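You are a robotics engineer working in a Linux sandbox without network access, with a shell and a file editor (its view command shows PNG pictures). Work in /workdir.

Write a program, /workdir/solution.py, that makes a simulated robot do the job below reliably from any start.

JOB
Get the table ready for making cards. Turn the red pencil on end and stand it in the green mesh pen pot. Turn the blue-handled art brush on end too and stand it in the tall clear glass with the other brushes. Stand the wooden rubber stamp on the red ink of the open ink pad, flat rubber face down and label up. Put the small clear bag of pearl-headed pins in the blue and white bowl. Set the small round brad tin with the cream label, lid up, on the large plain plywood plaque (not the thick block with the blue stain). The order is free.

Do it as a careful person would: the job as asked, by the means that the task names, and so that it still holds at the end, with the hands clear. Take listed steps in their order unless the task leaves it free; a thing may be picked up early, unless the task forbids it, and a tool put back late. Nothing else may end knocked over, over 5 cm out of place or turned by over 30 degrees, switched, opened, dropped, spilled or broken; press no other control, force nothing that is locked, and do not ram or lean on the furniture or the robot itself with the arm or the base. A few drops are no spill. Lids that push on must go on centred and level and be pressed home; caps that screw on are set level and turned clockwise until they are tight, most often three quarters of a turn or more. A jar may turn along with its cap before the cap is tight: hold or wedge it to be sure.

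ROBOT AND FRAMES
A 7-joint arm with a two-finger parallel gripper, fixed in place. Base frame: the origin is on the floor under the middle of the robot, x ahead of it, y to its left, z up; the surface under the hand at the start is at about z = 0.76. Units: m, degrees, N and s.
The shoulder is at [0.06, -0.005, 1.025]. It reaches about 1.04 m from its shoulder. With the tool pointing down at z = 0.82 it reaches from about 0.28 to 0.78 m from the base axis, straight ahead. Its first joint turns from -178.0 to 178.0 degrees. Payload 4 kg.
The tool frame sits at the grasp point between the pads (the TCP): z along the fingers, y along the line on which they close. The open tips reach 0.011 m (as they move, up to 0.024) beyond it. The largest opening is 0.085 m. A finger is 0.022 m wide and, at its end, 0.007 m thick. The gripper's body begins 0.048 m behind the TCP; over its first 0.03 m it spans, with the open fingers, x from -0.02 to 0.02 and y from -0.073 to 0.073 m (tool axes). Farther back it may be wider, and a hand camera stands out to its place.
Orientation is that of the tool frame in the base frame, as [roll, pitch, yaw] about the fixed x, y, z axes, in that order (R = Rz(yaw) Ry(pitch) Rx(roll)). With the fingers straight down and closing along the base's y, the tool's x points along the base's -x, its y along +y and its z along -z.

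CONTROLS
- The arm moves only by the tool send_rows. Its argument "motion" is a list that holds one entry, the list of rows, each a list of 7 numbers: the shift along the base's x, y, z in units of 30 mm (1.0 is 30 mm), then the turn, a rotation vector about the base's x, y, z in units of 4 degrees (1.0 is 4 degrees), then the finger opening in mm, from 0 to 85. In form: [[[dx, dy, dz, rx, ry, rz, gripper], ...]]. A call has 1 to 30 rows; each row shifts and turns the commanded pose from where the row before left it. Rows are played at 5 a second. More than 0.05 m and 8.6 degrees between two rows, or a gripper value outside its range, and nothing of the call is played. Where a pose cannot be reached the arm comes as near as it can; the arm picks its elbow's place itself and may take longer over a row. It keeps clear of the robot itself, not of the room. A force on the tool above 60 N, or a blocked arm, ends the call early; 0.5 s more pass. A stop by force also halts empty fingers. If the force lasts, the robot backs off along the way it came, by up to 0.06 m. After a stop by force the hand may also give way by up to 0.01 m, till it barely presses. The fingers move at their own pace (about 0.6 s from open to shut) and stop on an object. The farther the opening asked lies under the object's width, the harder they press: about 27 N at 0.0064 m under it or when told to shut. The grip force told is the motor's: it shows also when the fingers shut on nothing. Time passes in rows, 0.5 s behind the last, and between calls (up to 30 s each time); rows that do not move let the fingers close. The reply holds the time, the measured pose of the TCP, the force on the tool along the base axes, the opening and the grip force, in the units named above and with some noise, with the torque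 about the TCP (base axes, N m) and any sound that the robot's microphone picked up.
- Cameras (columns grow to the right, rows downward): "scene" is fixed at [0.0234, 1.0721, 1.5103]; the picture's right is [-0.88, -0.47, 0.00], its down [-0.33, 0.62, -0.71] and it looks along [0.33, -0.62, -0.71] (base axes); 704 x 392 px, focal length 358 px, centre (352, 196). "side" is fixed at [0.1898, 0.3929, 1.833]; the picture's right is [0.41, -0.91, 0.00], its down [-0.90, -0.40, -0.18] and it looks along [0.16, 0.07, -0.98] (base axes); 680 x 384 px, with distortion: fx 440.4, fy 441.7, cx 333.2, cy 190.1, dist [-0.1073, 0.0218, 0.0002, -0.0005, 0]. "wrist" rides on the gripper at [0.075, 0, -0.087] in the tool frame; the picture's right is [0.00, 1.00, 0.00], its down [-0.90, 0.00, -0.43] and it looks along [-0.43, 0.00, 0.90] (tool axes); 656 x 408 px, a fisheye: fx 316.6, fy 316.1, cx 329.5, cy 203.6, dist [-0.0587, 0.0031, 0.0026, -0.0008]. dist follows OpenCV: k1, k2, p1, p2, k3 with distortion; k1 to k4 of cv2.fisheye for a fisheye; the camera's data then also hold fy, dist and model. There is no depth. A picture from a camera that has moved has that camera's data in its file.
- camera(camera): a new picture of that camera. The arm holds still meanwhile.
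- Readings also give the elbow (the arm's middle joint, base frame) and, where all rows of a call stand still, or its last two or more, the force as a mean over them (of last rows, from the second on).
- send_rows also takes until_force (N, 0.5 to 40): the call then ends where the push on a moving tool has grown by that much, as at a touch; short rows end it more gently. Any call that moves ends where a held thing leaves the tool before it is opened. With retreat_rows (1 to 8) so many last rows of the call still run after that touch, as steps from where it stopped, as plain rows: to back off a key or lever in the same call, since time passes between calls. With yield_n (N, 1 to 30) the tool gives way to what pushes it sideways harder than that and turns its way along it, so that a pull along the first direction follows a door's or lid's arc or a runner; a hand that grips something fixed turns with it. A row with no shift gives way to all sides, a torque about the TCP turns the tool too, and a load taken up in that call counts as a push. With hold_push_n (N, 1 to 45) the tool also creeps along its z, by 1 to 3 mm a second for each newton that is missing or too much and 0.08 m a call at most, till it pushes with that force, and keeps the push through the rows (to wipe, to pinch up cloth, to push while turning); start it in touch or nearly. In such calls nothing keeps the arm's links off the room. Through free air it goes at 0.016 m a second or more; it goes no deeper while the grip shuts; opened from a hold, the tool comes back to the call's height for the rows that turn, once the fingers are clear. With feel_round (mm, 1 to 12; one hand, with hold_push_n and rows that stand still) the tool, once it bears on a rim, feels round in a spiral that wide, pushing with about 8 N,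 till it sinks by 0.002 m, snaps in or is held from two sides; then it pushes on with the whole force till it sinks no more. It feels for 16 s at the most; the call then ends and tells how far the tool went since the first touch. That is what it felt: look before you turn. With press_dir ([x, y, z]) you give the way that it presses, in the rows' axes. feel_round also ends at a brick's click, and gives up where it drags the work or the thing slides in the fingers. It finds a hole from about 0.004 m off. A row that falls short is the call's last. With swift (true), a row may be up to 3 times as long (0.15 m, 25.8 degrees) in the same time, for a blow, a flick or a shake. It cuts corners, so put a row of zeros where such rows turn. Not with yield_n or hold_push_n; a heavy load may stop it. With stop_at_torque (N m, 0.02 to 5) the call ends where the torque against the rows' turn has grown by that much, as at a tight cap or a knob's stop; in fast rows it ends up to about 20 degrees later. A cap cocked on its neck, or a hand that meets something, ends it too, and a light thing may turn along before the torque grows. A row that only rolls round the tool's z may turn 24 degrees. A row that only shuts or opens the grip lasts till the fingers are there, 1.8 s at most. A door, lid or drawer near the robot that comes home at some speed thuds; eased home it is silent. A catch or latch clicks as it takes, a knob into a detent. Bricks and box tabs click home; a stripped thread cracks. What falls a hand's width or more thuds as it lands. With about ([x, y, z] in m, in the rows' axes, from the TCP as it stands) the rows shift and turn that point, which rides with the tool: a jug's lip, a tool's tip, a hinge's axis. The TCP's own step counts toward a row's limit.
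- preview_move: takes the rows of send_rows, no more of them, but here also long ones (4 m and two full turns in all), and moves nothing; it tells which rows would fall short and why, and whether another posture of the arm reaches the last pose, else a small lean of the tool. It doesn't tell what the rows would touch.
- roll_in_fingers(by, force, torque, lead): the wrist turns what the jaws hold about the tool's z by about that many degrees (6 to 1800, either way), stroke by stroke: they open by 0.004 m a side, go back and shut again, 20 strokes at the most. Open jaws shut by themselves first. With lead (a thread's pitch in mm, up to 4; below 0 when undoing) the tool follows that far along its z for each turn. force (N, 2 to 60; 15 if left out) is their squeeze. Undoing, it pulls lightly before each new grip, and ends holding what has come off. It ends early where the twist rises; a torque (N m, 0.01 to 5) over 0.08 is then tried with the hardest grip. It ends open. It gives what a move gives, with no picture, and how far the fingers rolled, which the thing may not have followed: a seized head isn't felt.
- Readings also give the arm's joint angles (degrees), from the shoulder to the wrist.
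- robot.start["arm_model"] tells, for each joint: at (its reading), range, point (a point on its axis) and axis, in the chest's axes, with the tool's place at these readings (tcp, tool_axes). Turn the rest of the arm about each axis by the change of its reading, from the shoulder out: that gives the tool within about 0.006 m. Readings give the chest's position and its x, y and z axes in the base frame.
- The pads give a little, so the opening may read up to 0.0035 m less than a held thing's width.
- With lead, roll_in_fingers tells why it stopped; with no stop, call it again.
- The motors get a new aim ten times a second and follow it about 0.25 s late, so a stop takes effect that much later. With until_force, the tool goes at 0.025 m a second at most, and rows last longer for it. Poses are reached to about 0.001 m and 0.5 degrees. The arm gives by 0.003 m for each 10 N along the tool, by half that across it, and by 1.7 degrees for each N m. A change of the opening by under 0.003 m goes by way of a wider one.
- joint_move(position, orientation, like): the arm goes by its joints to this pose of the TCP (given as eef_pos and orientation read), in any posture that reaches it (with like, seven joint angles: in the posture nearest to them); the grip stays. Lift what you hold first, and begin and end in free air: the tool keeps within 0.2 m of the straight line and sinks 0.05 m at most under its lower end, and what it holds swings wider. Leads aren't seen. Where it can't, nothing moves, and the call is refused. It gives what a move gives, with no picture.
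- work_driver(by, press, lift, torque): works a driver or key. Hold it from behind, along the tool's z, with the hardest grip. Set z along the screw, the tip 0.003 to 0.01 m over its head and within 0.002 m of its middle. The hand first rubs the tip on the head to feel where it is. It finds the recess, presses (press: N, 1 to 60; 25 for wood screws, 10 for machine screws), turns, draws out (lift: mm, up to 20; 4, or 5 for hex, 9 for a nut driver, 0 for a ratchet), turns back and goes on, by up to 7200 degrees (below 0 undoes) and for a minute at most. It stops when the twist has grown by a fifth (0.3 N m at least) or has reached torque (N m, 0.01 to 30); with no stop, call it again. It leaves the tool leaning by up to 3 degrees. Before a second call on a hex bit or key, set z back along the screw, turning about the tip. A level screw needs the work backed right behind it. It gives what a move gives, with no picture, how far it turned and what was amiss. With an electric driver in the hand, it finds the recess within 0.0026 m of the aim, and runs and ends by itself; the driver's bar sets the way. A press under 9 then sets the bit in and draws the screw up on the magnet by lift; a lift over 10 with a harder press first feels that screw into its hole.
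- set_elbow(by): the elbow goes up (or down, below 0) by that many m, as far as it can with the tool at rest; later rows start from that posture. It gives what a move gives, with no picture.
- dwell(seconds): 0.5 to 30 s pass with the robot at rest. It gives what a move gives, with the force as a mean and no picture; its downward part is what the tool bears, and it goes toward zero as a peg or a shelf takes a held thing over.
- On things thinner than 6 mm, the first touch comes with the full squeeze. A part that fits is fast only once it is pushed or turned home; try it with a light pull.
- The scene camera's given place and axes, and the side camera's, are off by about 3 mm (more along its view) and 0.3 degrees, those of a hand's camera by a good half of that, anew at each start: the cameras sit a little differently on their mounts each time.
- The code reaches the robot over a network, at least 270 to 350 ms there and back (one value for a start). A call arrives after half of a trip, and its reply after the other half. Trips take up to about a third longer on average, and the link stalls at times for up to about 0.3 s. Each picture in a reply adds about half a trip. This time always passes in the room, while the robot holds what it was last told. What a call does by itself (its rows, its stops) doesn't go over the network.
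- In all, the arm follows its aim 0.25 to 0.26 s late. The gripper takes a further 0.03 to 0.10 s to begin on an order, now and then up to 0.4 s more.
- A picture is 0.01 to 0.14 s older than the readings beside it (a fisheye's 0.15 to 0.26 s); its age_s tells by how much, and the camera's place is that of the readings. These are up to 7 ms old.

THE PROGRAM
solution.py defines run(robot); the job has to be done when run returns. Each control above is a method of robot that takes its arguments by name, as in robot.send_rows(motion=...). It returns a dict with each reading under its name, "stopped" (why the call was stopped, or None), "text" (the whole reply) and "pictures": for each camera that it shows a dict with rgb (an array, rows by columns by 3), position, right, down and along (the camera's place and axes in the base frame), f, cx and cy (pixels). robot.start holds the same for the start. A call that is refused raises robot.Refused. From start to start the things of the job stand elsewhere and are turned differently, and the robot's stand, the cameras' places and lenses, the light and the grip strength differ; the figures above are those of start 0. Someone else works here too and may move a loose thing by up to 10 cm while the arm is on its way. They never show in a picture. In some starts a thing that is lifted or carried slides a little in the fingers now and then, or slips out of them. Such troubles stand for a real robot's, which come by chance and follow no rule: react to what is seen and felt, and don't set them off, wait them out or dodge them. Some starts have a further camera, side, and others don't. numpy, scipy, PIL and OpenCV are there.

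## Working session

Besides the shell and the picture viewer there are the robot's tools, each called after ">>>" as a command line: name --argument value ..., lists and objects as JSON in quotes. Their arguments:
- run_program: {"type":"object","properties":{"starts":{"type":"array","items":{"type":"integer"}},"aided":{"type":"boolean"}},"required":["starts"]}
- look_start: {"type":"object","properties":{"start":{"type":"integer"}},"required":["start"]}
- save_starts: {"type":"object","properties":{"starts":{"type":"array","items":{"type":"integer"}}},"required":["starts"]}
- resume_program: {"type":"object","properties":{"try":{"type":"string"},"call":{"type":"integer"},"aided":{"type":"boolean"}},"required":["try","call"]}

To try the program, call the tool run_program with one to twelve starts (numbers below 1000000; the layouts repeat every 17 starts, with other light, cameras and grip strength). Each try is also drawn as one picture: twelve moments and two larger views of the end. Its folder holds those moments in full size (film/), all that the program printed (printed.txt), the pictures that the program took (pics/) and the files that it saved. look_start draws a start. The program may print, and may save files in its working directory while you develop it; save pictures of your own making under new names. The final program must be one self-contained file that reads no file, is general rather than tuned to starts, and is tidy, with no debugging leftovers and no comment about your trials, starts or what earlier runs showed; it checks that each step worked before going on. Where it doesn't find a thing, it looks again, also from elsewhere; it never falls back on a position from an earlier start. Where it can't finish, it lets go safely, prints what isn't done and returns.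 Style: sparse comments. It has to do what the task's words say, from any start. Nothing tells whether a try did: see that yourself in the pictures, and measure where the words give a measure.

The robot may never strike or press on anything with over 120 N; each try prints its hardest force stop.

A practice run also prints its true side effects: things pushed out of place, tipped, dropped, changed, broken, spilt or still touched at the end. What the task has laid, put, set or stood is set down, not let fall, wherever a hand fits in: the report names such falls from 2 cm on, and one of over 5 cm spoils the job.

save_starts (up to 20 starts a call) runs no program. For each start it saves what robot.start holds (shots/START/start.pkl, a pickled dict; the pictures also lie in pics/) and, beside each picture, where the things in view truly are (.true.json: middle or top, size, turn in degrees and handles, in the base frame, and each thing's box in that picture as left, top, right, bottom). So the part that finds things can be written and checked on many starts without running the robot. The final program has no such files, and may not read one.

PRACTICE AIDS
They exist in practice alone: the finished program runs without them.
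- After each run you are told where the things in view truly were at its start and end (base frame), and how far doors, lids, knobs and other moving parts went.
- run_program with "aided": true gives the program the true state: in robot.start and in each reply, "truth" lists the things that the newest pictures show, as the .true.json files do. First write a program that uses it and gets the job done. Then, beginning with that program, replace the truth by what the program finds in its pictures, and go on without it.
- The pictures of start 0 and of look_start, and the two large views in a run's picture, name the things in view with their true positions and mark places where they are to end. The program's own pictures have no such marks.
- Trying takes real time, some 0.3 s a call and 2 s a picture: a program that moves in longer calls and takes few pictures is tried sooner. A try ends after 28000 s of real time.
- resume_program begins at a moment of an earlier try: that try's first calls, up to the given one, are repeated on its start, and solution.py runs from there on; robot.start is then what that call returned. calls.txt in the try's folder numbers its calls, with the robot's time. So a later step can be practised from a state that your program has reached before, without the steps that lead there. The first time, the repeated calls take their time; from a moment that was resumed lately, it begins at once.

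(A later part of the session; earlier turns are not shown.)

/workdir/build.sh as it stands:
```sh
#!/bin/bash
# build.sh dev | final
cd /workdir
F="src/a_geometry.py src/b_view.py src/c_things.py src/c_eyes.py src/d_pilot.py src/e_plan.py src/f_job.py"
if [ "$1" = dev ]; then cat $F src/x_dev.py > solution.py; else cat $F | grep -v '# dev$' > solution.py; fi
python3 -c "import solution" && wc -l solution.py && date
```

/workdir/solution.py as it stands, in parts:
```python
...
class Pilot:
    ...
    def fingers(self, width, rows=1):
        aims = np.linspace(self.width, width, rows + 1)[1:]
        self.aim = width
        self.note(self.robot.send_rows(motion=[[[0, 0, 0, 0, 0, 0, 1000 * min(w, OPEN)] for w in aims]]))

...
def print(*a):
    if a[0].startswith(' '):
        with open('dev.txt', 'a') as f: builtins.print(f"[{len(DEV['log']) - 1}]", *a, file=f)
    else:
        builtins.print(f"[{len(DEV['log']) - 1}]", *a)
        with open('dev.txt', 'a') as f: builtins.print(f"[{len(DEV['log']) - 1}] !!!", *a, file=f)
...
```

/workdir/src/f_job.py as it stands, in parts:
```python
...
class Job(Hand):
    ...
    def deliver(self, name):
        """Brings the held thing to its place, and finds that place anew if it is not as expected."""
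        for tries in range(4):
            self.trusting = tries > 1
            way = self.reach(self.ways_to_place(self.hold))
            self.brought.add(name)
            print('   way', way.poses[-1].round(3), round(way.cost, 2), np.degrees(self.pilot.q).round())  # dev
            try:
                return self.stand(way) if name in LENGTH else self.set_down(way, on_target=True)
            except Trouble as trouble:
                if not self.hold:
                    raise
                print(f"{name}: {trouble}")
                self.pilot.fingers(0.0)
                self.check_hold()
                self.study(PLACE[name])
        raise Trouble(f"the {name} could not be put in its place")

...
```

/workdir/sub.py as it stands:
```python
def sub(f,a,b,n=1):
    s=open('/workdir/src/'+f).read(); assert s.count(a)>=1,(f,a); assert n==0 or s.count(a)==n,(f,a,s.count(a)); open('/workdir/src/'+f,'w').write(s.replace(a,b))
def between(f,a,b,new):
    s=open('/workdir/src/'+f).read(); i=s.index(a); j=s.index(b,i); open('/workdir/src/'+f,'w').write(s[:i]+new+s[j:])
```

```bash
cd /workdir; cat src/b_view.py src/c_things.py src/x_dev.py
```

```text
# ---------------------------------------------------------------- pictures

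def ramp(value, start, end):
    return np.clip((value - start) / (end - start), 0, 1).astype(np.float32)


def blur(image, sigma):
    return cv2.GaussianBlur(image.astype(np.float32), (0, 0), sigma)


def closed(image, size):
    return cv2.morphologyEx(image, cv2.MORPH_CLOSE, cv2.getStructuringElement(cv2.MORPH_ELLIPSE, (size, size)))


class View:
    """A picture of the hand camera: its geometry, and maps from 0 to 1 of what each pixel looks like."""

    def __init__(self, picture, pose, width, error):
        self.pose = pose
        self.position = picture["position"] + axes(pose) @ error
        self.matrix = np.array([picture["right"], picture["down"], picture["along"]], np.float32)
        self.focal = np.array([picture["f"], picture["fy"]], np.float32)
        self.centre = np.array([picture["cx"], picture["cy"]], np.float32)
        self.bend = np.array([*picture["dist"][::-1], 1], np.float32)
        rgb = blur(np.asarray(picture["rgb"]), 0.6) + 4
        hand = hand_balls(round(min(width, OPEN), 3))
        hand = hand[(hand[:, 2] > -0.1) & (hand[:, 0] < 0.03)]
        self.lens = np.hypot(*(np.indices(rgb.shape[:2]).T - self.centre[::-1]).T) < 0.99 * self.focal[0]
        self.free, centres = self.lens.astype(np.float32), to_base(pose, hand[:, :3])
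        for pixel, radius in zip(self.project(centres).astype(int), self.pixels_across(hand[:, 3] + 0.0025, centres)):
            cv2.circle(self.free, pixel.tolist(), int(radius), 0, -1)
        burnt = ramp(rgb, 238, 252)
        rgb = self.restored(rgb, burnt)
        self.maps = self.classify(rgb / self.white(rgb), burnt)

    def project(self, points):
        local = (points - self.position).astype(np.float32) @ self.matrix.T
        across = np.hypot(local[..., 0], local[..., 1]) + 1e-9
        angle = np.minimum(np.arctan2(across, local[..., 2]), 1.4)
        bent = angle * np.polyval(self.bend, angle ** 2)
        return local[..., :2] * (bent / across)[..., None] * self.focal + self.centre

    def pixels_across(self, size, places):
        return (self.focal[0] * size / np.linalg.norm(places - self.position, axis=-1)).astype(int) + 1

    def behind(self, points):
        """The same view, without the pixels that a thing with these points hides."""
        view, outline = copy(self), cv2.convexHull(self.project(points).astype(np.int32))
        view.free = cv2.fillConvexPoly(self.free.copy(), outline, 0)
        cv2.polylines(view.free, [outline], True, 0, int(self.pixels_across(0.013, points.mean(0))))
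        return view

    def of_hand(self, **maps):
        """The same view with other maps, and with the hand not left out."""
        view = copy(self)
        view.free, view.maps = self.lens.astype(np.float32), maps
        return view

    def restored(self, rgb, burnt):
        """The picture with its overexposed channels raised, by the tint that the table has where it is shaded."""
        pixels = rgb[::3, ::3][self.free[::3, ::3] > 0]
        pixels = pixels[pixels.mean(1) > 0.7 * np.percentile(pixels.mean(1), 85)]
        tints = pixels / pixels.mean(1, keepdims=True)
        shaded = (pixels.max(1) < 250) & (np.abs(tints - np.median(tints, axis=0)).max(1) < 0.11)
        if shaded.sum() < 100:
            return rgb
        tint = np.median(tints[shaded], axis=0)
        return rgb + burnt ** 2 * ((rgb / tint).max(2, keepdims=True) * tint - rgb)

    def white(self, rgb):
        """The colour that the bare table has, or would have, at each pixel."""
        small, free = rgb[2::4, 2::4], self.free[2::4, 2::4] > 0
        light = small.mean(2)
        tint = small / light[..., None]
        table = free & (light > 0.7 * np.percentile(light[free], 85))
        usual = np.median(small[table], axis=0)
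        white = usual
        for slack in (0.09, 0.05):
            near = table & (np.abs(tint - white / white.mean(-1, keepdims=True)).max(2) < slack)
            white = (blur(small * near[..., None], 14) + 0.02 * usual) / (blur(near, 14)[..., None] + 0.02)
        return cv2.resize(white.astype(np.float32), rgb.shape[1::-1])

    @staticmethod
    def classify(colour, burnt):
        """The maps, from the colours relative to the table's; `burnt` marks the channels that are overexposed."""
        r, g, b = np.moveaxis(np.log(colour), 2, 0)
        light = colour.mean(2)
        warm, cool = r - g, b - g
        wood = (ramp(-cool, 0.1, 0.22) * np.maximum(ramp(warm, 0.02, 0.09), burnt[..., 0])
                * ramp(warm + cool, 0.12, 0) * ramp(light, 0.22, 0.36))
        line = 1 - light / closed(light, 9)
        spot = 1 - light / closed(light, 25)
        tinge = b - r
        blue = ramp(np.minimum(tinge, 3 * cool), 0.15, 0.55)
        blue_line = ramp(tinge + closed(-tinge, 9), 0.02, 0.15)
        cream = np.maximum(ramp(-tinge, 0.03, 0.12) * ramp(light, 0.5, 0.7), burnt[..., :2].min(2))
        glare = ramp(light, 1.05, 1.2)
        grey = ramp(np.abs(warm) + np.abs(cool), 0.16, 0.08)
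        return {"light": ramp(light, 0, 1.2),
                "red": ramp(warm + np.minimum(cool, 0), 0.08, 0.45),
                "green": ramp(g - np.maximum(r, b), 0.08, 0.35),
                "blue": blue,
                "deep blue": ramp(tinge, 0, 1.3),
                "blue line": blue_line,
                "rim": np.maximum(blue, blue_line * ramp(tinge, -0.03, 0.03)),
                "wood": wood,
                "cream": cream,
                "label": np.maximum(cream, glare),
                "print": np.maximum(ramp(line * (1 + closed(burnt.min(2), 9)), 0.03, 0.4), 0.15 * glare),
                "dark": ramp(light, 0.62, 0.35),
                "line": ramp(line, 0.03, 0.4),
                "spot": ramp(spot, 0.1, 0.5),
                "plain": grey * ramp(light, 0.5, 0.65) * ramp(line, 0.12, 0.05)}

    def worth(self, places):
        """How finely the picture shows each place; 0 for places well outside it."""
        way = places - self.position
        distance = np.linalg.norm(way, axis=1)
        margin = 0.08 * self.focal / distance[:, None]
        inside = (np.abs(self.project(places) - self.centre) < self.centre + margin).all(1)
        return inside * np.abs(way[:, 2]) / distance ** 4


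def read(views, kind, points, frames):
    """The mean of a map over a thing's points, and the share of them in sight, for each frame (origin, axes)."""
    means, shares = [], []
    for origins, matrices in zip(*(np.array_split(part, 1 + len(part) // 8000) for part in frames)):
        world = origins[:, None] + points @ np.swapaxes(matrices, 1, 2)
        total, weight, seen = np.zeros(len(world)), np.full(len(world), 1e-9), np.zeros(world.shape[:2], bool)
        for view in views:
            worth = view.worth(world.mean(1))
            near = worth > 0
            if near.any():
                pixels = view.project(world[near])
                free = cv2.remap(view.free, pixels, None, cv2.INTER_LINEAR) > 0.99
                total[near] += worth[near] * (free * cv2.remap(view.maps[kind], pixels, None, cv2.INTER_LINEAR)).sum(1)
                weight[near] += worth[near] * free.sum(1)
                seen[near] |= free
        means.append(total / weight)
        shares.append(seen.mean(1))
    return np.concatenate(means), np.concatenate(shares)


# ---------------------------------------------------------------- the things

HEIGHT = {"stamp": 0.028, "pad": 0.014, "tin": 0.022, "plaque": 0.009, "bag": 0.046, "bowl": 0.06,
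          "brush": 0.01, "glass": 0.15, "pencil": 0.008, "pot": 0.098}
LENGTH = {"brush": 0.225, "pencil": 0.172}
FLOOR = {"pad": 0.014, "plaque": 0.009, "bowl": 0.022, "glass": 0.013, "pot": 0.004}
PLACE = {"stamp": "pad", "tin": "plaque", "bag": "bowl", "brush": "glass", "pencil": "pot"}


def block(length, width, height):
    return np.vstack([sheet(length, width, z) for z in line(0.002, height, 0.01)])


def cup(bottom, top, height):
    return np.vstack([ring(bottom + (top - bottom) * z / height, z) for z in line(0, height, 0.007)])


def rod(name):
    return line([-LENGTH[name] / 2, 0, HEIGHT[name] / 2], [LENGTH[name] / 2, 0, HEIGHT[name] / 2])


def tumbled(points, form):
    turn, height = BAG_LIES[form]
    return Rotation.from_euler("x", turn, degrees=True).apply(points - 0.023 * UP) + height * UP


BAG = np.vstack([block(0.062, 0.06, 0.012), block(0.062, 0.012, 0.046) + [0, 0.024, 0]])
# The ways that the bag can lie: its turn about its x, and the height of its middle.
BAG_LIES = {"bag": (0, 0.023), "bag on its back": (-87, 0.029), "bag on its face": (145, 0.002)}
# Surface points in each thing's own frame: the origin is under its middle, x runs along its length
# (toward the bristles of the brush and the point of the pencil).
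SHAPE = {"stamp": block(0.062, 0.032, 0.028), "plaque": block(0.12, 0.08, 0.009),
         "pad": np.vstack([block(0.11, 0.072, 0.016), sheet(0.11, 0.072, 0.008) + [0, 0.072, 0]]),
         "tin": np.vstack([cup(0.034, 0.036, 0.022), cup(0.01, 0.024, 0.022)]),
         **{form: tumbled(BAG, form) for form in BAG_LIES},
         "bowl": np.vstack([ring(r, 0.008 + 0.052 * (r / 0.064) ** 2.6) for r in line(0.008, 0.064, 0.002)]),
         "glass": cup(0.026, 0.032, 0.15), "pot": cup(0.038, 0.04, 0.098),
         "brush": rod("brush"), "pencil": rod("pencil"),
         "stamp on its side": block(0.062, 0.028, 0.032), "stamp on its back": block(0.062, 0.032, 0.028)}
# A fallen stamp has its rubber up or toward y; this is what a quarter turn toward y makes of it.
ROLLED = {"stamp on its side": "stamp", "stamp on its back": "stamp on its side"}
# The room that the brushes in the glass may take up, till they have been looked at.
CROWN = cup(0.03, 0.042, 0.09) + 0.15 * UP


def middle_of(form):
    return SHAPE[form][:, 2].max() / 2 * UP


@dataclass
class Thing:
    """A thing on the table; its form is its name, with how it lies if it has fallen over."""
    form: str
    at: np.ndarray
    yaw: float = 0.0
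    score: float = 1.0
    seen: float = 1.0
    sharp: float = 1.0
    contents: np.ndarray = field(default_factory=lambda: np.zeros((0, 3)))

    @property
    def name(self):
        return self.form.split()[0]

    def spot(self):
        return np.r_[self.at, self.yaw]

    def place(self, local):
        return self.at + local @ spin(self.yaw).T

    def local(self, points):
        return (points - self.at) @ spin(self.yaw)

    def points(self):
        return np.vstack([self.place(SHAPE[self.form]), self.at + self.contents])

    def apart(self, other):
        return np.linalg.norm((self.place(SHAPE[self.form]) - other.place(SHAPE[self.form]))[:, :2], axis=1).max()


@dataclass
class Hold:
    """Where a held thing's frame sits in the tool frame."""
    form: str
    at: np.ndarray
    matrix: np.ndarray
    width: float

    @property
    def name(self):
        return self.form.split()[0]

    @classmethod
    def taking(cls, thing, pose, width):
        return cls(thing.form, to_tool(pose, thing.at), axes(pose).T @ spin(thing.yaw), width)

    def rolled(self):
        """The same hold, in the frame that the thing has after a quarter turn toward standing."""
        form, matrix = ROLLED[self.form], self.matrix @ Rotation.from_euler("x", 90, degrees=True).as_matrix()
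        return Hold(form, self.place(middle_of(self.form)) - matrix @ middle_of(form), matrix, self.width)

    def place(self, local):
        return self.at + local @ self.matrix.T

    def balls(self):
        points = SHAPE[self.form]
        points = points[::max(1, len(points) // 60)]
        return np.column_stack([self.place(points), np.full(len(points), 0.005)])

    def points(self, pose):
        return to_base(pose, self.place(SHAPE[self.form]))

    def frame(self, pose):
        return to_base(pose, self.at[None])[0], axes(pose) @ self.matrix

    def pose_for(self, local, place, matrix):
        """The pose that turns the thing to `matrix` and brings its point `local` to `place`."""
        turn = matrix @ self.matrix.T
        return pose_of(place - turn @ self.place(local), turn)


import json, sys, builtins
np.set_printoptions(suppress=True, linewidth=200)
DEV = dict(log=[])
NAMES = {"rubber stamp": "stamp", "ink pad": "pad", "round brad tin": "tin", "plywood plaque": "plaque", "bag of pearl pins": "bag",
         "cereal bowl": "bowl", "art brush": "brush", "tall glass": "glass", "pencil": "pencil", "pen pot": "pot"}
def print(*a):
    if a[0].startswith(' '):
        with open('dev.txt', 'a') as f: builtins.print(f"[{len(DEV['log']) - 1}]", *a, file=f)
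    else:
        builtins.print(f"[{len(DEV['log']) - 1}]", *a)
        with open('dev.txt', 'a') as f: builtins.print(f"[{len(DEV['log']) - 1}] !!!", *a, file=f)
def dev_start(job): DEV['job'] = job
def dev_log(eyes, r):
    job = DEV['job']; h = job.hold; pic = r['pictures']['wrist']; pilot = eyes.pilot
    for t in r.get('truth', []):
        if h and NAMES.get(t['name']) == h.name and 'centre' in t:
            d = to_tool(pilot.pose, np.array(t['centre'])) - h.place(np.array([0, 0, HEIGHT[h.name] / 2]))
            if .006 < np.linalg.norm(d) < .06 and not (h.name == 'brush' and np.linalg.norm(d) > .02): print('     TRUE SLIDE', h.name, d.round(4), t['tilt'], pilot.width)
    tag = '/'.join(sys._getframe(i).f_code.co_name for i in (3, 4, 5))
    DEV['log'].append(dict(pose=pilot.pose.tolist(), width=pilot.width, time=pilot.time, truth=r.get('truth', []), tag=tag,
        hold=h and dict(name=h.name, form=h.form, at=h.at.tolist(), matrix=h.matrix.tolist()), things={n: t.spot().tolist() for n, t in eyes.things.items()},
        pic={k: np.array(v).tolist() for k, v in pic.items() if k != 'rgb'}))
    json.dump(DEV['log'], open('views.json', 'w'))
```

```bash
cd /workdir; export OMP_NUM_THREADS=1 OPENBLAS_NUM_THREADS=1; python3 - <<'E'
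from sub import *
sub('f_job.py','''                print(f"{name}: {trouble}")
                self.pilot.fingers(0.0)
''','''                print(f"{name}: {trouble}")
                if isinstance(trouble, FellShort):
                    self.missed = np.vstack([self.missed, way.poses[0]])
                self.pilot.fingers(0.0)
''')
E
./build.sh final; grep -n "dev\|DBG\|sys\." solution.py; awk 'length>120' solution.py; python3 -m pyflakes solution.py 2>&1 | head; grep -n "#" solution.py
```

```text
1792 solution.py
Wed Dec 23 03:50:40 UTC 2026
python3.13: No module named pyflakes
38:# ---------------------------------------------------------------- geometry
120:# ---------------------------------------------------------------- the arm and the hand
380:# ---------------------------------------------------------------- pictures
523:# ---------------------------------------------------------------- the things
550:# The ways that the bag can lie: its turn about its x, and the height of its middle.
552:# Surface points in each thing's own frame: the origin is under its middle, x runs along its length
553:# (toward the bristles of the brush and the point of the pencil).
562:# A fallen stamp has its rubber up or toward y; this is what a quarter turn toward y makes of it.
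564:# The room that the brushes in the glass may take up, till they have been looked at.
644:# ---------------------------------------------------------------- what the things look like
678:# The turns to try, and the cues (map, points, poor mean, good mean). The first cue holds at any turn
679:# and only narrows the search.
747:# Edges (map, points on the thing, points just off it) give the exact place.
776:# A rod's paint: its colour, the maps for its thin end and for its body, and where it begins and ends.
1065:# ---------------------------------------------------------------- moving
1150:# ---------------------------------------------------------------- choosing grips and ways to set down
1328:# ---------------------------------------------------------------- the job
1330:# Two rounds of views over the whole table: the camera's x and y, its head and its tilt.
1409:                        # With its shoulder turned backward, the arm would soon run into a joint limit.
1575:        # The closing pads have turned the thing parallel to them and centred it.
```

```bash
cd /workdir; grep -n "\.time\|\.force\|print(" solution.py; cp solution.py final_v1.py; export OMP_NUM_THREADS=1 OPENBLAS_NUM_THREADS=1; sed -n 1,30p mock.py | head -5
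```

```text
1668:                print(f"{name}: {trouble}")
1775:                print(f"{name}: {trouble}")
1790:        print(f"Not done: the {name} is not in its place at the {PLACE[name]}.")
1792:        print("All five things are in their places.")
import os,sys,time,pickle,traceback,io,contextlib
import numpy as np
from layouts import layout
src=''.join(open('src/'+f).read() for f in ['a_geometry.py','b_view.py','c_things.py','c_eyes.py','d_pilot.py','e_plan.py','f_job.py'])+'\nimport sys\ndef dev_start(job): job.pilot.robot.job=job\n'
open('/tmp/mocksol.py','w').write(src); sys.path.insert(0,'/tmp'); import mocksol as S
```

>>> run_program --starts '[329,330,331,332,333,334,335,336,337,338,339,340]'

```text
start 329: the program ran to its end; ended at 463 s after 226 calls; force stops 0; side effects: none; picture: runs/025_start329/film.png
truly, at the start (base frame, m): pencil middle [0.216, 0.191, 0.764], turned 85.0 degrees; pen pot middle [0.47, 0.41, 0.809], turned -90.0 degrees; art brush middle [0.29, 0.389, 0.765], turned 13.0 degrees; tall glass middle [0.655, 0.153, 0.835], turned -161.0 degrees; rubber stamp middle [0.443, 0.312, 0.774], turned 63.0 degrees; ink pad top [0.618, 0.271, 0.774], turned -41.0 degrees; bag of pearl pins middle [0.441, 0.561, 0.783], turned 144.0 degrees; cereal bowl middle [0.368, 0.838, 0.79], turned -48.0 degrees; round brad tin middle [0.606, 0.522, 0.769], turned -138.0 degrees; plywood plaque middle [0.229, 0.532, 0.764], turned 103.0 degrees; art brush middle [0.638, 0.14, 0.886], turned -143.0 degrees; art brush middle [0.647, 0.133, 0.886], turned -112.0 degrees; art brush middle [0.673, 0.143, 0.884], turned -67.0 degrees; cream mount board middle [0.5, 0.05, 0.761], turned -81.0 degrees
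truly, at the end (base frame, m): pencil middle [0.491, 0.433, 0.85], turned 56.0 degrees; pen pot middle [0.47, 0.41, 0.809], turned -90.0 degrees; art brush middle [0.657, 0.174, 0.886], turned 80.0 degrees; tall glass middle [0.655, 0.153, 0.835], turned -161.0 degrees; rubber stamp middle [0.616, 0.271, 0.788], turned -41.0 degrees; ink pad top [0.619, 0.271, 0.774], turned -41.0 degrees; bag of pearl pins middle [0.367, 0.835, 0.803], turned 175.0 degrees; cereal bowl middle [0.368, 0.834, 0.79], turned -47.0 degrees; round brad tin middle [0.227, 0.531, 0.778], turned -109.0 degrees; plywood plaque middle [0.229, 0.532, 0.764], turned 103.0 degrees; art brush middle [0.638, 0.14, 0.886], turned -143.0 degrees; art brush middle [0.647, 0.133, 0.886], turned -112.0 degrees; art brush middle [0.673, 0.143, 0.884], turned -67.0 degrees; ink pad middle [0.642, 0.299, 0.768], turned -41.0 degrees; grey mount board middle [0.595, 0.05, 0.761], turned -97.0 degrees; cream mount board middle [0.5, 0.05, 0.761], turned -81.0 degrees
truly, parts that move: charm organiser right clip turns from 0 (shut) to 100 (open) degrees: -0 at the start, -0 to -0 on the way, -0 at the end; charm organiser left clip turns from 0 (shut) to 100 (open) degrees: -0 at the start, -0 to -0 on the way, -0 at the end
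All five things are in their places.

start 330: the program ran to its end; ended at 660 s after 357 calls; force stops 0; side effects: none; picture: runs/025_start330/film.png
truly, at the start (base frame, m): pencil middle [0.36, 0.457, 0.764], turned 172.0 degrees; pen pot middle [0.533, 0.357, 0.809], turned -119.0 degrees; art brush middle [0.388, 0.192, 0.765], turned 120.0 degrees; tall glass middle [0.706, 0.161, 0.835], turned -64.0 degrees; rubber stamp middle [0.506, 0.224, 0.774], turned -159.0 degrees; ink pad top [0.805, 0.397, 0.774], turned -170.0 degrees; bag of pearl pins middle [0.458, 0.533, 0.783], turned -124.0 degrees; cereal bowl middle [0.297, 0.866, 0.79], turned 87.0 degrees; round brad tin middle [0.656, 0.522, 0.769], turned -138.0 degrees; plywood plaque middle [0.441, 0.674, 0.764], turned 65.0 degrees
truly, at the end (base frame, m): pencil middle [0.561, 0.374, 0.85], turned 13.0 degrees; pen pot middle [0.534, 0.358, 0.809], turned -119.0 degrees; art brush middle [0.687, 0.162, 0.885], turned 180.0 degrees; tall glass middle [0.706, 0.161, 0.835], turned -64.0 degrees; rubber stamp middle [0.806, 0.398, 0.788], turned -171.0 degrees; ink pad top [0.805, 0.397, 0.774], turned -170.0 degrees; bag of pearl pins middle [0.296, 0.863, 0.804], turned -23.0 degrees; cereal bowl middle [0.297, 0.866, 0.79], turned 87.0 degrees; round brad tin middle [0.441, 0.673, 0.778], turned -119.0 degrees; plywood plaque middle [0.441, 0.674, 0.764], turned 65.0 degrees; yarn pompom middle [0.854, 0.522, 0.917], turned -91.0 degrees; ink pad middle [0.811, 0.361, 0.768], turned -170.0 degrees; art brush middle [0.713, 0.18, 0.884], turned 28.0 degrees; right chest handle middle [0.905, 0.5, 0.895], turned to 70.0 degrees (shut -50.0, open 78.0); art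 brush middle [0.727, 0.155, 0.886], turned -16.0 degrees; right chest buckle middle [0.833, 0.532, 0.812], turned to 22.0 degrees (shut 170.0, open 0.0)
truly, parts that move: right chest buckle turns from 170 (shut) to 0 (open) degrees: 22 at the start, 22 to 22 on the way, 22 at the end; right chest handle turns from -50 (shut) to 78 (open) degrees: 70 at the start, 70 to 70 on the way, 70 at the end; charm organiser right clip turns from 0 (shut) to 100 (open) degrees: -0 at the start, -0 to -0 on the way, -0 at the end; charm organiser left clip turns from 0 (shut) to 100 (open) degrees: -0 at the start, -0 to -0 on the way, -0 at the end
brush: a move was stopped (stopped in row 9: the held thing left the tool; the commanded pose is now the measured one)
brush: a move was stopped (stopped in row 14: the held thing left the tool; the commanded pose is now the measured one)
pencil: a move was stopped (stopped in row 17: the held thing left the tool; the commanded pose is now the measured one)
All five things are in their places.

start 331: the program ran to its end; ended at 879 s after 450 calls; force stops 0; side effects: stamp tipped; picture: runs/025_start331/film.png
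truly, at the start (base frame, m): pencil middle [0.296, 0.193, 0.764], turned -117.0 degrees; pen pot middle [0.493, 0.244, 0.809], turned 91.0 degrees; art brush middle [0.394, 0.212, 0.765], turned -97.0 degrees; tall glass middle [0.619, 0.107, 0.835], turned 105.0 degrees; rubber stamp middle [0.479, 0.105, 0.774], turned 94.0 degrees; ink pad top [0.649, 0.222, 0.774], turned -94.0 degrees; bag of pearl pins middle [0.599, 0.368, 0.783], turned 159.0 degrees; cereal bowl middle [0.26, 0.756, 0.79], turned 147.0 degrees; round brad tin middle [0.606, 0.472, 0.769], turned -138.0 degrees; plywood plaque middle [0.275, 0.505, 0.764], turned -170.0 degrees; art brush middle [0.608, 0.09, 0.884], turned -161.0 degrees; art brush middle [0.6, 0.116, 0.886], turned 154.0 degrees; art brush middle [0.608, 0.125, 0.886], turned 123.0 degrees; cream mount board middle [0.5, 0.0, 0.761], turned -81.0 degrees; grey mount board middle [0.595, 0.0, 0.761], turned -97.0 degrees; leather offcut middle [0.701, 0.029, 0.761], turned -70.0 degrees
truly, at the end (base frame, m): pencil middle [0.518, 0.261, 0.848], turned -142.0 degrees; pen pot middle [0.493, 0.244, 0.809], turned 91.0 degrees; art brush middle [0.638, 0.099, 0.885], turned -32.0 degrees; tall glass middle [0.619, 0.107, 0.835], turned 105.0 degrees; rubber stamp middle [0.42, 0.073, 0.791], turned 128.0 degrees; ink pad top [0.649, 0.222, 0.774], turned -94.0 degrees; bag of pearl pins middle [0.259, 0.758, 0.804], turned -166.0 degrees; cereal bowl middle [0.26, 0.756, 0.79], turned 147.0 degrees; round brad tin middle [0.274, 0.505, 0.778], turned -112.0 degrees; plywood plaque middle [0.275, 0.505, 0.764], turned -170.0 degrees; art brush middle [0.6, 0.116, 0.886], turned 154.0 degrees; cream mount board middle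 [0.5, 0.0, 0.761], turned -81.0 degrees; art brush middle [0.608, 0.125, 0.886], turned 123.0 degrees; art brush middle [0.608, 0.09, 0.884], turned -161.0 degrees; grey mount board middle [0.595, 0.0, 0.761], turned -97.0 degrees; ink pad middle [0.685, 0.219, 0.768], turned -94.0 degrees
truly, parts that move: charm organiser right clip turns from 0 (shut) to 100 (open) degrees: -0 at the start, -0 to -0 on the way, -0 at the end; right chest buckle turns from 170 (shut) to 0 (open) degrees: 22 at the start, 22 to 22 on the way, 22 at the end; charm organiser left clip turns from 0 (shut) to 100 (open) degrees: -0 at the start, -0 to -0 on the way, -0 at the end; right chest handle turns from -50 (shut) to 78 (open) degrees: 70 at the start, 70 to 70 on the way, 70 at the end; right lid strap turns from 0 (shut) to -100 (open) degrees: 88 at the start, 88 to 88 on the way, 88 at the end
stamp: a move was stopped (stopped in row 7: the held thing left the tool; the commanded pose is now the measured one)
stamp: the stamp is not seen where it was
stamp: the stamp is not seen where it was
stamp: the fingers missed the stamp
stamp: the fingers missed the stamp
stamp: the fingers missed the stamp
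stamp: the stamp is not seen where it was
stamp: the stamp is not seen where it was
stamp: the stamp is not seen where it was
stamp: the fingers missed the stamp
stamp: the fingers missed the stamp
stamp: the fingers missed the stamp
Not done: the stamp is not in its place at the pad.

start 332: the program ran to its end; ended at 630 s after 331 calls; force stops 0; side effects: none; picture: runs/025_start332/film.png
truly, at the start (base frame, m): pencil middle [0.285, 0.442, 0.764], turned 152.0 degrees; pen pot middle [0.579, 0.441, 0.809], turned 169.0 degrees; art brush middle [0.458, 0.313, 0.765], turned 83.0 degrees; tall glass middle [0.725, 0.232, 0.835], turned -129.0 degrees; rubber stamp middle [0.527, 0.26, 0.774], turned -150.0 degrees; ink pad top [0.831, 0.347, 0.774], turned 91.0 degrees; bag of pearl pins middle [0.459, 0.629, 0.783], turned 33.0 degrees; cereal bowl middle [0.339, 0.78, 0.79], turned -17.0 degrees; round brad tin middle [0.656, 0.572, 0.769], turned -138.0 degrees; plywood plaque middle [0.3, 0.594, 0.764], turned 36.0 degrees; art brush middle [0.717, 0.212, 0.886], turned -111.0 degrees; art brush middle [0.729, 0.211, 0.886], turned -80.0 degrees; cream mount board middle [0.55, 0.1, 0.761], turned -81.0 degrees; art brush middle [0.745, 0.233, 0.884], turned -35.0 degrees; grey mount board middle [0.645, 0.1, 0.761], turned -97.0 degrees
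truly, at the end (base frame, m): pencil middle [0.603, 0.461, 0.85], turned -139.0 degrees; pen pot middle [0.579, 0.441, 0.809], turned 169.0 degrees; art brush middle [0.711, 0.247, 0.885], turned 128.0 degrees; tall glass middle [0.725, 0.232, 0.835], turned -129.0 degrees; rubber stamp middle [0.834, 0.348, 0.788], turned 79.0 degrees; ink pad top [0.831, 0.348, 0.774], turned 91.0 degrees; bag of pearl pins middle [0.34, 0.781, 0.804], turned -24.0 degrees; cereal bowl middle [0.339, 0.78, 0.79], turned -18.0 degrees; round brad tin middle [0.3, 0.593, 0.778], turned -114.0 degrees; plywood plaque middle [0.3, 0.594, 0.764], turned 36.0 degrees; art brush middle [0.745, 0.233, 0.884], turned -35.0 degrees; art brush middle [0.729, 0.211, 0.886], turned -80.0 degrees; art brush middle [0.717, 0.212, 0.886], turned -111.0 degrees; ink pad middle [0.795, 0.348, 0.768], turned 91.0 degrees; mount board gift tag middle [0.83, 0.22, 0.761], turned -62.0 degrees; leather tag middle [0.9, 0.255, 0.761], turned -12.0 degrees
truly, parts that move: right chest handle turns from -50 (shut) to 78 (open) degrees: 70 at the start, 70 to 70 on the way, 70 at the end; charm organiser right clip turns from 0 (shut) to 100 (open) degrees: -0 at the start, -0 to -0 on the way, -0 at the end; press lever turns from 0 (shut) to 95 (open) degrees: -0 at the start, -0 to -0 on the way, -0 at the end; right lid strap turns from 0 (shut) to -100 (open) degrees: 88.1 at the start, 88.1 to 88.1 on the way, 88.1 at the end
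brush: the brush has slipped out of the fingers
brush: a move was stopped (stopped in row 1: the held thing left the tool; the commanded pose is now the measured one)
brush: a move was stopped (stopped in row 22: the held thing left the tool; the commanded pose is now the measured one)
pencil: a move was stopped (stopped in row 3: the held thing left the tool; the commanded pose is now the measured one)
All five things are in their places.

start 333: the program ran to its end; ended at 545 s after 273 calls; force stops 0; side effects: none; picture: runs/025_start333/film.png
truly, at the start (base frame, m): pencil middle [0.218, 0.503, 0.764], turned -97.0 degrees; pen pot middle [0.536, 0.444, 0.809], turned 103.0 degrees; art brush middle [0.328, 0.384, 0.765], turned 72.0 degrees; tall glass middle [0.656, 0.259, 0.835], turned -127.0 degrees; rubber stamp middle [0.523, 0.34, 0.774], turned -76.0 degrees; ink pad top [0.673, 0.426, 0.774], turned -87.0 degrees; bag of pearl pins middle [0.43, 0.464, 0.783], turned -58.0 degrees; cereal bowl middle [0.3, 0.799, 0.79], turned 94.0 degrees; round brad tin middle [0.606, 0.572, 0.769], turned -138.0 degrees; plywood plaque middle [0.379, 0.639, 0.764], turned 9.0 degrees
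truly, at the end (base frame, m): pencil middle [0.559, 0.467, 0.85], turned 42.0 degrees; pen pot middle [0.537, 0.444, 0.809], turned 102.0 degrees; art brush middle [0.645, 0.277, 0.885], turned 120.0 degrees; tall glass middle [0.656, 0.259, 0.835], turned -127.0 degrees; rubber stamp middle [0.675, 0.428, 0.788], turned -87.0 degrees; ink pad top [0.673, 0.426, 0.774], turned -87.0 degrees; bag of pearl pins middle [0.299, 0.798, 0.804], turned -16.0 degrees; cereal bowl middle [0.3, 0.799, 0.79], turned 94.0 degrees; round brad tin middle [0.379, 0.638, 0.778], turned -121.0 degrees; plywood plaque middle [0.379, 0.639, 0.764], turned 9.0 degrees; art brush middle [0.676, 0.261, 0.884], turned -33.0 degrees; art brush middle [0.649, 0.239, 0.886], turned -109.0 degrees; art brush middle [0.661, 0.238, 0.886], turned -78.0 degrees; ink pad middle [0.709, 0.428, 0.768], turned -87.0 degrees; yarn pompom middle [0.803, 0.572, 0.917], turned -91.0 degrees; single brad card middle [0.703, 0.568, 0.762], turned -81.0 degrees
truly, parts that move: charm organiser right clip turns from 0 (shut) to 100 (open) degrees: -0 at the start, -0 to -0 on the way, -0 at the end
All five things are in their places.

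start 334: the program ran to its end; ended at 644 s after 352 calls; force stops 0; side effects: none; picture: runs/025_start334/film.png
truly, at the start (base frame, m): pencil middle [0.293, 0.147, 0.764], turned -3.0 degrees; pen pot middle [0.52, 0.41, 0.809], turned -90.0 degrees; art brush middle [0.349, 0.281, 0.765], turned -80.0 degrees; tall glass middle [0.605, 0.18, 0.835], turned 64.0 degrees; rubber stamp middle [0.493, 0.264, 0.774], turned 38.0 degrees; ink pad top [0.713, 0.334, 0.774], turned 88.0 degrees; bag of pearl pins middle [0.48, 0.505, 0.783], turned 108.0 degrees; cereal bowl middle [0.332, 0.766, 0.79], turned 73.0 degrees; round brad tin middle [0.656, 0.522, 0.769], turned -138.0 degrees; plywood plaque middle [0.306, 0.524, 0.764], turned -122.0 degrees
truly, at the end (base frame, m): pencil middle [0.543, 0.431, 0.85], turned 45.0 degrees; pen pot middle [0.52, 0.41, 0.809], turned -90.0 degrees; art brush middle [0.619, 0.189, 0.883], turned 63.0 degrees; tall glass middle [0.605, 0.18, 0.835], turned 64.0 degrees; rubber stamp middle [0.714, 0.335, 0.788], turned 88.0 degrees; ink pad top [0.714, 0.334, 0.774], turned 88.0 degrees; bag of pearl pins middle [0.333, 0.767, 0.804], turned 74.0 degrees; cereal bowl middle [0.332, 0.766, 0.79], turned 73.0 degrees; round brad tin middle [0.307, 0.524, 0.778], turned -115.0 degrees; plywood plaque middle [0.306, 0.524, 0.764], turned -122.0 degrees; art brush middle [0.608, 0.201, 0.886], turned 82.0 degrees; art brush middle [0.596, 0.2, 0.886], turned 113.0 degrees; art brush middle [0.586, 0.177, 0.884], turned 154.0 degrees; ink pad middle [0.678, 0.335, 0.768], turned 88.0 degrees; yarn pompom middle [0.854, 0.522, 0.917], turned -91.0 degrees; mount board gift tag middle [0.83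, 0.17, 0.761], turned -62.0 degrees
truly, parts that move: charm organiser right clip turns from 0 (shut) to 100 (open) degrees: -0 at the start, -0 to -0 on the way, -0 at the end
brush: the arm finds no clear way
brush: a move was stopped (stopped in row 13: the held thing left the tool; the commanded pose is now the measured one)
All five things are in their places.

start 335: the program ran to its end; ended at 502 s after 269 calls; force stops 0; side effects: none; picture: runs/025_start335/film.png
truly, at the start (base frame, m): pencil middle [0.278, 0.171, 0.764], turned -106.0 degrees; pen pot middle [0.535, 0.406, 0.809], turned 162.0 degrees; art brush middle [0.467, 0.295, 0.765], turned 3.0 degrees; tall glass middle [0.677, 0.106, 0.835], turned 180.0 degrees; rubber stamp middle [0.556, 0.191, 0.774], turned 50.0 degrees; ink pad top [0.804, 0.25, 0.774], turned -12.0 degrees; bag of pearl pins middle [0.516, 0.612, 0.783], turned 130.0 degrees; cereal bowl middle [0.319, 0.619, 0.79], turned -19.0 degrees; round brad tin middle [0.656, 0.472, 0.769], turned -138.0 degrees; plywood plaque middle [0.423, 0.458, 0.764], turned 99.0 degrees; art brush middle [0.657, 0.1, 0.886], turned -162.0 degrees; art brush middle [0.663, 0.089, 0.886], turned -131.0 degrees
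truly, at the end (base frame, m): pencil middle [0.56, 0.425, 0.849], turned -138.0 degrees; pen pot middle [0.535, 0.406, 0.809], turned 162.0 degrees; art brush middle [0.684, 0.125, 0.885], turned 73.0 degrees; tall glass middle [0.677, 0.106, 0.835], turned 180.0 degrees; rubber stamp middle [0.805, 0.249, 0.788], turned -11.0 degrees; ink pad top [0.804, 0.25, 0.774], turned -12.0 degrees; bag of pearl pins middle [0.321, 0.62, 0.804], turned 156.0 degrees; cereal bowl middle [0.319, 0.619, 0.79], turned -20.0 degrees; round brad tin middle [0.423, 0.459, 0.778], turned -140.0 degrees; plywood plaque middle [0.423, 0.458, 0.764], turned 99.0 degrees; art brush middle [0.69, 0.091, 0.884], turned -86.0 degrees; art brush middle [0.657, 0.1, 0.886], turned -162.0 degrees; art brush middle [0.663, 0.089, 0.886], turned -131.0 degrees; ink pad middle [0.811, 0.286, 0.768], turned -12.0 degrees; mount board gift tag middle [0.83, 0.12, 0.761], turned -62.0 degrees; leather tag middle [0.9, 0.155, 0.761], turned -12.0 degrees
truly, parts that move: charm organiser right clip turns from 0 (shut) to 100 (open) degrees: -0 at the start, -0 to -0 on the way, -0 at the end
stamp: things have been moved
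brush: a move was stopped (stopped in row 16: the held thing left the tool; the commanded pose is now the measured one)
All five things are in their places.

start 336: the program ran to its end; ended at 469 s after 244 calls; force stops 0; side effects: none; picture: runs/025_start336/film.png
truly, at the start (base frame, m): pencil middle [0.247, 0.327, 0.764], turned -82.0 degrees; pen pot middle [0.506, 0.34, 0.809], turned 60.0 degrees; art brush middle [0.389, 0.229, 0.765], turned 89.0 degrees; tall glass middle [0.46, 0.112, 0.835], turned -7.0 degrees; rubber stamp middle [0.568, 0.175, 0.774], turned -180.0 degrees; ink pad top [0.711, 0.25, 0.774], turned -33.0 degrees; bag of pearl pins middle [0.431, 0.507, 0.783], turned 27.0 degrees; cereal bowl middle [0.335, 0.666, 0.79], turned 62.0 degrees; round brad tin middle [0.606, 0.472, 0.769], turned -138.0 degrees; plywood plaque middle [0.303, 0.478, 0.764], turned -177.0 degrees; art brush middle [0.448, 0.128, 0.884], turned 87.0 degrees; art brush middle [0.476, 0.126, 0.886], turned 42.0 degrees; art brush middle [0.481, 0.116, 0.886], turned 11.0 degrees
truly, at the end (base frame, m): pencil middle [0.529, 0.36, 0.849], turned -144.0 degrees; pen pot middle [0.506, 0.34, 0.809], turned 60.0 degrees; art brush middle [0.447, 0.095, 0.885], turned -122.0 degrees; tall glass middle [0.46, 0.112, 0.835], turned -7.0 degrees; rubber stamp middle [0.709, 0.249, 0.788], turned -33.0 degrees; ink pad top [0.711, 0.25, 0.774], turned -33.0 degrees; bag of pearl pins middle [0.333, 0.664, 0.804], turned -24.0 degrees; cereal bowl middle [0.335, 0.666, 0.79], turned 62.0 degrees; round brad tin middle [0.304, 0.476, 0.778], turned -116.0 degrees; plywood plaque middle [0.303, 0.478, 0.764], turned -177.0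 degrees; ink pad middle [0.73, 0.28, 0.768], turned -33.0 degrees; art brush middle [0.476, 0.126, 0.886], turned 42.0 degrees; art brush middle [0.481, 0.116, 0.886], turned 11.0 degrees; art brush middle [0.448, 0.128, 0.884], turned 87.0 degrees; mount board gift tag middle [0.78, 0.12, 0.761], turned -62.0 degrees; leather offcut middle [0.701, 0.029, 0.761], turned -70.0 degrees
truly, parts that move: right chest handle turns from -50 (shut) to 78 (open) degrees: 70 at the start, 70 to 70 on the way, 70 at the end; charm organiser right clip turns from 0 (shut) to 100 (open) degrees: -0 at the start, -0 to -0 on the way, -0 at the end
stamp: things have been moved
All five things are in their places.

start 337: the program ran to its end; ended at 444 s after 231 calls; force stops 0; side effects: none; picture: runs/025_start337/film.png
truly, at the start (base frame, m): pencil middle [0.25, 0.199, 0.764], turned 72.0 degrees; pen pot middle [0.479, 0.433, 0.809], turned 147.0 degrees; art brush middle [0.257, 0.388, 0.765], turned -33.0 degrees; tall glass middle [0.556, 0.179, 0.835], turned 67.0 degrees; rubber stamp middle [0.5, 0.324, 0.774], turned 33.0 degrees; ink pad top [0.673, 0.366, 0.774], turned 73.0 degrees; bag of pearl pins middle [0.482, 0.608, 0.783], turned 173.0 degrees; cereal bowl middle [0.296, 0.767, 0.79], turned -168.0 degrees; round brad tin middle [0.606, 0.522, 0.769], turned -138.0 degrees; plywood plaque middle [0.272, 0.565, 0.764], turned 94.0 degrees
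truly, at the end (base frame, m): pencil middle [0.496, 0.459, 0.849], turned 71.0 degrees; pen pot middle [0.479, 0.433, 0.809], turned 147.0 degrees; art brush middle [0.564, 0.16, 0.885], turned -66.0 degrees; tall glass middle [0.556, 0.179, 0.835], turned 67.0 degrees; rubber stamp middle [0.671, 0.366, 0.788], turned 72.0 degrees; ink pad top [0.673, 0.367, 0.774], turned 73.0 degrees; bag of pearl pins middle [0.296, 0.769, 0.804], turned 160.0 degrees; cereal bowl middle [0.296, 0.767, 0.79], turned -168.0 degrees; round brad tin middle [0.274, 0.565, 0.778], turned -112.0 degrees; plywood plaque middle [0.272, 0.565, 0.764], turned 94.0 degrees; art brush middle [0.558, 0.2, 0.886], turned 85.0 degrees; art brush middle [0.546, 0.198, 0.886], turned 116.0 degrees; art brush middle [0.537, 0.172, 0.884], turned 162.0 degrees; ink pad middle [0.638, 0.377, 0.768], turned 73.0 degrees; yarn pompom middle [0.803, 0.522, 0.917], turned -91.0 degrees; single brad card middle [0.703, 0.518, 0.762], turned -81.0 degrees
truly, parts that move: charm organiser right clip turns from 0 (shut) to 100 (open) degrees: -0 at the start, -0 to -0 on the way, -0 at the end
All five things are in their places.

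start 338: the program ran to its end; ended at 533 s after 273 calls; force stops 0; side effects: none; picture: runs/025_start338/film.png
truly, at the start (base frame, m): pencil middle [0.448, 0.346, 0.764], turned -140.0 degrees; pen pot middle [0.618, 0.176, 0.809], turned -164.0 degrees; art brush middle [0.524, 0.008, 0.765], turned 96.0 degrees; tall glass middle [0.704, -0.04, 0.835], turned 85.0 degrees; rubber stamp middle [0.657, 0.079, 0.774], turned -95.0 degrees; ink pad top [0.831, 0.131, 0.774], turned -13.0 degrees; bag of pearl pins middle [0.481, 0.465, 0.783], turned 103.0 degrees; cereal bowl middle [0.411, 0.708, 0.79], turned 133.0 degrees; round brad tin middle [0.706, 0.321, 0.769], turned -138.0 degrees; plywood plaque middle [0.482, 0.183, 0.764], turned -4.0 degrees
truly, at the end (base frame, m): pencil middle [0.649, 0.182, 0.85], turned 2.0 degrees; pen pot middle [0.618, 0.176, 0.809], turned -164.0 degrees; art brush middle [0.718, -0.055, 0.885], turned -37.0 degrees; tall glass middle [0.704, -0.04, 0.835], turned 85.0 degrees; rubber stamp middle [0.83, 0.132, 0.788], turned 167.0 degrees; ink pad top [0.831, 0.132, 0.774], turned -13.0 degrees; bag of pearl pins middle [0.412, 0.71, 0.804], turned -29.0 degrees; cereal bowl middle [0.411, 0.708, 0.79], turned 133.0 degrees; round brad tin middle [0.481, 0.184, 0.778], turned -141.0 degrees; plywood plaque middle [0.482, 0.183, 0.764], turned -4.0 degrees; art brush middle [0.7, -0.02, 0.886], turned 103.0 degrees; art brush middle [0.689, -0.025, 0.886], turned 134.0 degrees; art brush middle [0.688, -0.052, 0.884], turned 179.0 degrees; ink pad middle [0.839, 0.167, 0.768], turned -13.0 degrees; yarn pompom middle [0.904, 0.321, 0.917], turned -91.0 degrees; right chest handle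 middle [0.955, 0.3, 0.895], turned to 70.0 degrees (shut -50.0, open 78.0)
truly, parts that move: right chest buckle turns from 170 (shut) to 0 (open) degrees: 22 at the start, 22 to 22 on the way, 22 at the end; right chest handle turns from -50 (shut) to 78 (open) degrees: 70 at the start, 70 to 70 on the way, 70 at the end; charm organiser right clip turns from 0 (shut) to 100 (open) degrees: -0 at the start, -0 to -0 on the way, -0 at the end; charm organiser left clip turns from 0 (shut) to 100 (open) degrees: -0 at the start, -0 to -0 on the way, -0 at the end
All five things are in their places.

start 339: the program ran to its end; ended at 699 s after 401 calls; force stops 0; side effects: none; picture: runs/025_start339/film.png
truly, at the start (base frame, m): pencil middle [0.301, 0.162, 0.764], turned -99.0 degrees; pen pot middle [0.542, 0.138, 0.809], turned -8.0 degrees; art brush middle [0.34, -0.028, 0.765], turned -169.0 degrees; tall glass middle [0.571, -0.084, 0.835], turned 127.0 degrees; rubber stamp middle [0.562, 0.018, 0.774], turned -49.0 degrees; ink pad top [0.807, 0.076, 0.774], turned 20.0 degrees; bag of pearl pins middle [0.455, 0.268, 0.783], turned -48.0 degrees; cereal bowl middle [0.458, 0.699, 0.79], turned -38.0 degrees; round brad tin middle [0.656, 0.272, 0.769], turned -138.0 degrees; plywood plaque middle [0.331, 0.499, 0.764], turned -9.0 degrees
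truly, at the end (base frame, m): pencil middle [0.556, 0.144, 0.834], turned -157.0 degrees; pen pot middle [0.542, 0.138, 0.809], turned -8.0 degrees; art brush middle [0.591, -0.076, 0.885], turned 29.0 degrees; tall glass middle [0.571, -0.084, 0.835], turned 127.0 degrees; rubber stamp middle [0.807, 0.075, 0.788], turned 21.0 degrees; ink pad top [0.807, 0.075, 0.774], turned 20.0 degrees; bag of pearl pins middle [0.459, 0.698, 0.804], turned -32.0 degrees; cereal bowl middle [0.458, 0.699, 0.79], turned -38.0 degrees; round brad tin middle [0.331, 0.498, 0.778], turned -101.0 degrees; plywood plaque middle [0.331, 0.499, 0.764], turned -9.0 degrees; ink pad middle [0.794, 0.109, 0.768], turned 20.0 degrees; yarn pompom middle [0.854, 0.272, 0.917], turned -91.0 degrees; art brush middle [0.554, -0.072, 0.886], turned 145.0 degrees; right chest handle middle [0.905, 0.25, 0.895], turned to 70.0 degrees (shut -50.0, open 78.0); art brush middle [0.549, -0.083, 0.886], turned 176.0 degrees; art brush middle [0.567, -0.104, 0.884], turned -139.0 degrees
truly, parts that move: charm organiser right clip turns from 0 (shut) to 100 (open) degrees: -0 at the start, -0 to -0 on the way, -0 at the end; charm organiser left clip turns from 0 (shut) to 100 (open) degrees: -0 at the start, -0 to -0 on the way, -0 at the end; right chest handle turns from -50 (shut) to 78 (open) degrees: 70 at the start, 70 to 70 on the way, 70 at the end; right chest buckle turns from 170 (shut) to 0 (open) degrees: 22 at the start, 22 to 22 on the way, 22 at the end; charm organiser lid turns from 0 (shut) to 165 (open) degrees: -0 at the start, -0 to -0 on the way, -0 at the end
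stamp: the pad is not seen where it was
stamp: the pad is not seen where it was
stamp: things have been moved
stamp: things have been moved
stamp: the stamp could not be put in its place
stamp: things have been moved
brush: a move was stopped (stopped in row 14: the held thing left the tool; the commanded pose is now the measured one)
pencil: a move was stopped (stopped in row 10: the held thing left the tool; the commanded pose is now the measured one)
All five things are in their places.

start 340: the program ran to its end; ended at 512 s after 278 calls; force stops 0; side effects: none; picture: runs/025_start340/film.png
truly, at the start (base frame, m): pencil middle [0.325, 0.491, 0.764], turned 104.0 degrees; pen pot middle [0.459, 0.439, 0.809], turned -123.0 degrees; art brush middle [0.364, 0.278, 0.765], turned 53.0 degrees; tall glass middle [0.625, 0.22, 0.835], turned 149.0 degrees; rubber stamp middle [0.513, 0.315, 0.774], turned -85.0 degrees; ink pad top [0.745, 0.423, 0.774], turned -170.0 degrees; bag of pearl pins middle [0.429, 0.625, 0.783], turned -104.0 degrees; cereal bowl middle [0.379, 0.755, 0.79], turned 4.0 degrees; round brad tin middle [0.606, 0.572, 0.769], turned -138.0 degrees; plywood plaque middle [0.228, 0.767, 0.764], turned 171.0 degrees; art brush middle [0.605, 0.225, 0.886], turned 168.0 degrees; art brush middle [0.605, 0.213, 0.886], turned -161.0 degrees; art brush middle [0.629, 0.2, 0.884], turned -116.0 degrees; cream mount board middle [0.5, 0.1, 0.761], turned -81.0 degrees
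truly, at the end (base frame, m): pencil middle [0.479, 0.462, 0.849], turned -131.0 degrees; pen pot middle [0.459, 0.439, 0.809], turned -123.0 degrees; art brush middle [0.637, 0.236, 0.886], turned 50.0 degrees; tall glass middle [0.625, 0.22, 0.835], turned 149.0 degrees; rubber stamp middle [0.743, 0.421, 0.788], turned 10.0 degrees; ink pad top [0.745, 0.423, 0.774], turned -170.0 degrees; bag of pearl pins middle [0.379, 0.758, 0.804], turned -27.0 degrees; cereal bowl middle [0.378, 0.755, 0.79], turned 5.0 degrees; round brad tin middle [0.227, 0.766, 0.778], turned -107.0 degrees; plywood plaque middle [0.228, 0.767, 0.764], turned 171.0 degrees; art brush middle [0.605, 0.225, 0.886], turned 168.0 degrees; ink pad middle [0.751, 0.387, 0.768], turned -170.0 degrees; art brush middle [0.605, 0.213, 0.886], turned -161.0 degrees; art brush middle [0.629, 0.2, 0.884], turned -116.0 degrees; yarn pompom middle [0.804, 0.572, 0.917], turned -91.0 degrees; right chest handle middle [0.855, 0.55, 0.895], turned to 70.0 degrees (shut -50.0, open 78.0)
truly, parts that move: right chest buckle turns from 170 (shut) to 0 (open) degrees: 22 at the start, 22 to 22 on the way, 22 at the end; right chest handle turns from -50 (shut) to 78 (open) degrees: 70 at the start, 70 to 70 on the way, 70 at the end; charm organiser right clip turns from 0 (shut) to 100 (open) degrees: -0 at the start, -0 to -0 on the way, -0 at the end
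brush: a move was stopped (stopped in row 8: the held thing left the tool; the commanded pose is now the measured one)
All five things are in their places.
```

```bash
cd /workdir; ls runs/025_start331/pics | head -60; ls runs/025_start331/film; sed -n 20,75p runs/025_start331/calls.txt
```

```text
000_scene.json
000_scene.png
000_side.json
000_side.png
000_wrist.json
000_wrist.png
003_wrist.json
003_wrist.png
007_wrist.json
007_wrist.png
011_wrist.json
011_wrist.png
014_wrist.json
014_wrist.png
018_wrist.json
018_wrist.png
021_wrist.json
021_wrist.png
025_wrist.json
025_wrist.png
029_wrist.json
029_wrist.png
033_wrist.json
033_wrist.png
036_wrist.json
036_wrist.png
049_wrist.json
049_wrist.png
053_wrist.json
053_wrist.png
057_wrist.json
057_wrist.png
061_wrist.json
061_wrist.png
065_wrist.json
065_wrist.png
068_wrist.json
068_wrist.png
071_wrist.json
071_wrist.png
089_wrist.json
089_wrist.png
092_wrist.json
092_wrist.png
096_wrist.json
096_wrist.png
100_wrist.json
100_wrist.png
103_wrist.json
103_wrist.png
107_wrist.json
107_wrist.png
110_wrist.json
110_wrist.png
113_wrist.json
113_wrist.png
117_wrist.json
117_wrist.png
120_wrist.json
120_wrist.png
00_0s.png
01_53s.png
02_93s.png
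03_116s.png
04_162s.png
05_206s.png
06_290s.png
07_361s.png
08_504s.png
09_630s.png
10_825s.png
11_879s.png
20 55.9 s send_rows
21 56.2 s camera
22 59.3 s preview_move
23 63.1 s send_rows
24 63.5 s camera
25 66.4 s send_rows
26 69.7 s send_rows
27 70.1 s camera
28 74.3 s send_rows
29 74.6 s camera
30 78.6 s send_rows
31 80.1 s send_rows
32 81.6 s send_rows
33 83.8 s preview_move
34 85.9 s send_rows
35 87.0 s send_rows
36 88.0 s preview_move
37 90.9 s send_rows
38 92.6 s send_rows
39 92.9 s camera
40 94.6 s preview_move
41 97.6 s send_rows
42 98.0 s camera
43 100.6 s preview_move
44 103.4 s send_rows
45 103.8 s camera
46 106.1 s preview_move
47 109.1 s send_rows
48 109.5 s camera
49 114.5 s preview_move
50 116.2 s send_rows
51 116.6 s camera
52 119.1 s send_rows
53 122.3 s send_rows
54 122.7 s camera
55 125.7 s send_rows
56 126.1 s camera
57 129.2 s send_rows
58 130.7 s send_rows
59 132.1 s send_rows
60 133.5 s preview_move
61 136.4 s send_rows
62 140.5 s send_rows
63 142.3 s send_rows
64 144.0 s send_rows
65 146.1 s send_rows
66 148.5 s send_rows
67 149.5 s preview_move
68 151.2 s send_rows
69 152.7 s send_rows
70 153.1 s camera
71 155.2 s preview_move
72 158.9 s send_rows
73 159.3 s camera
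74 161.9 s preview_move
75 165.8 s send_rows
```

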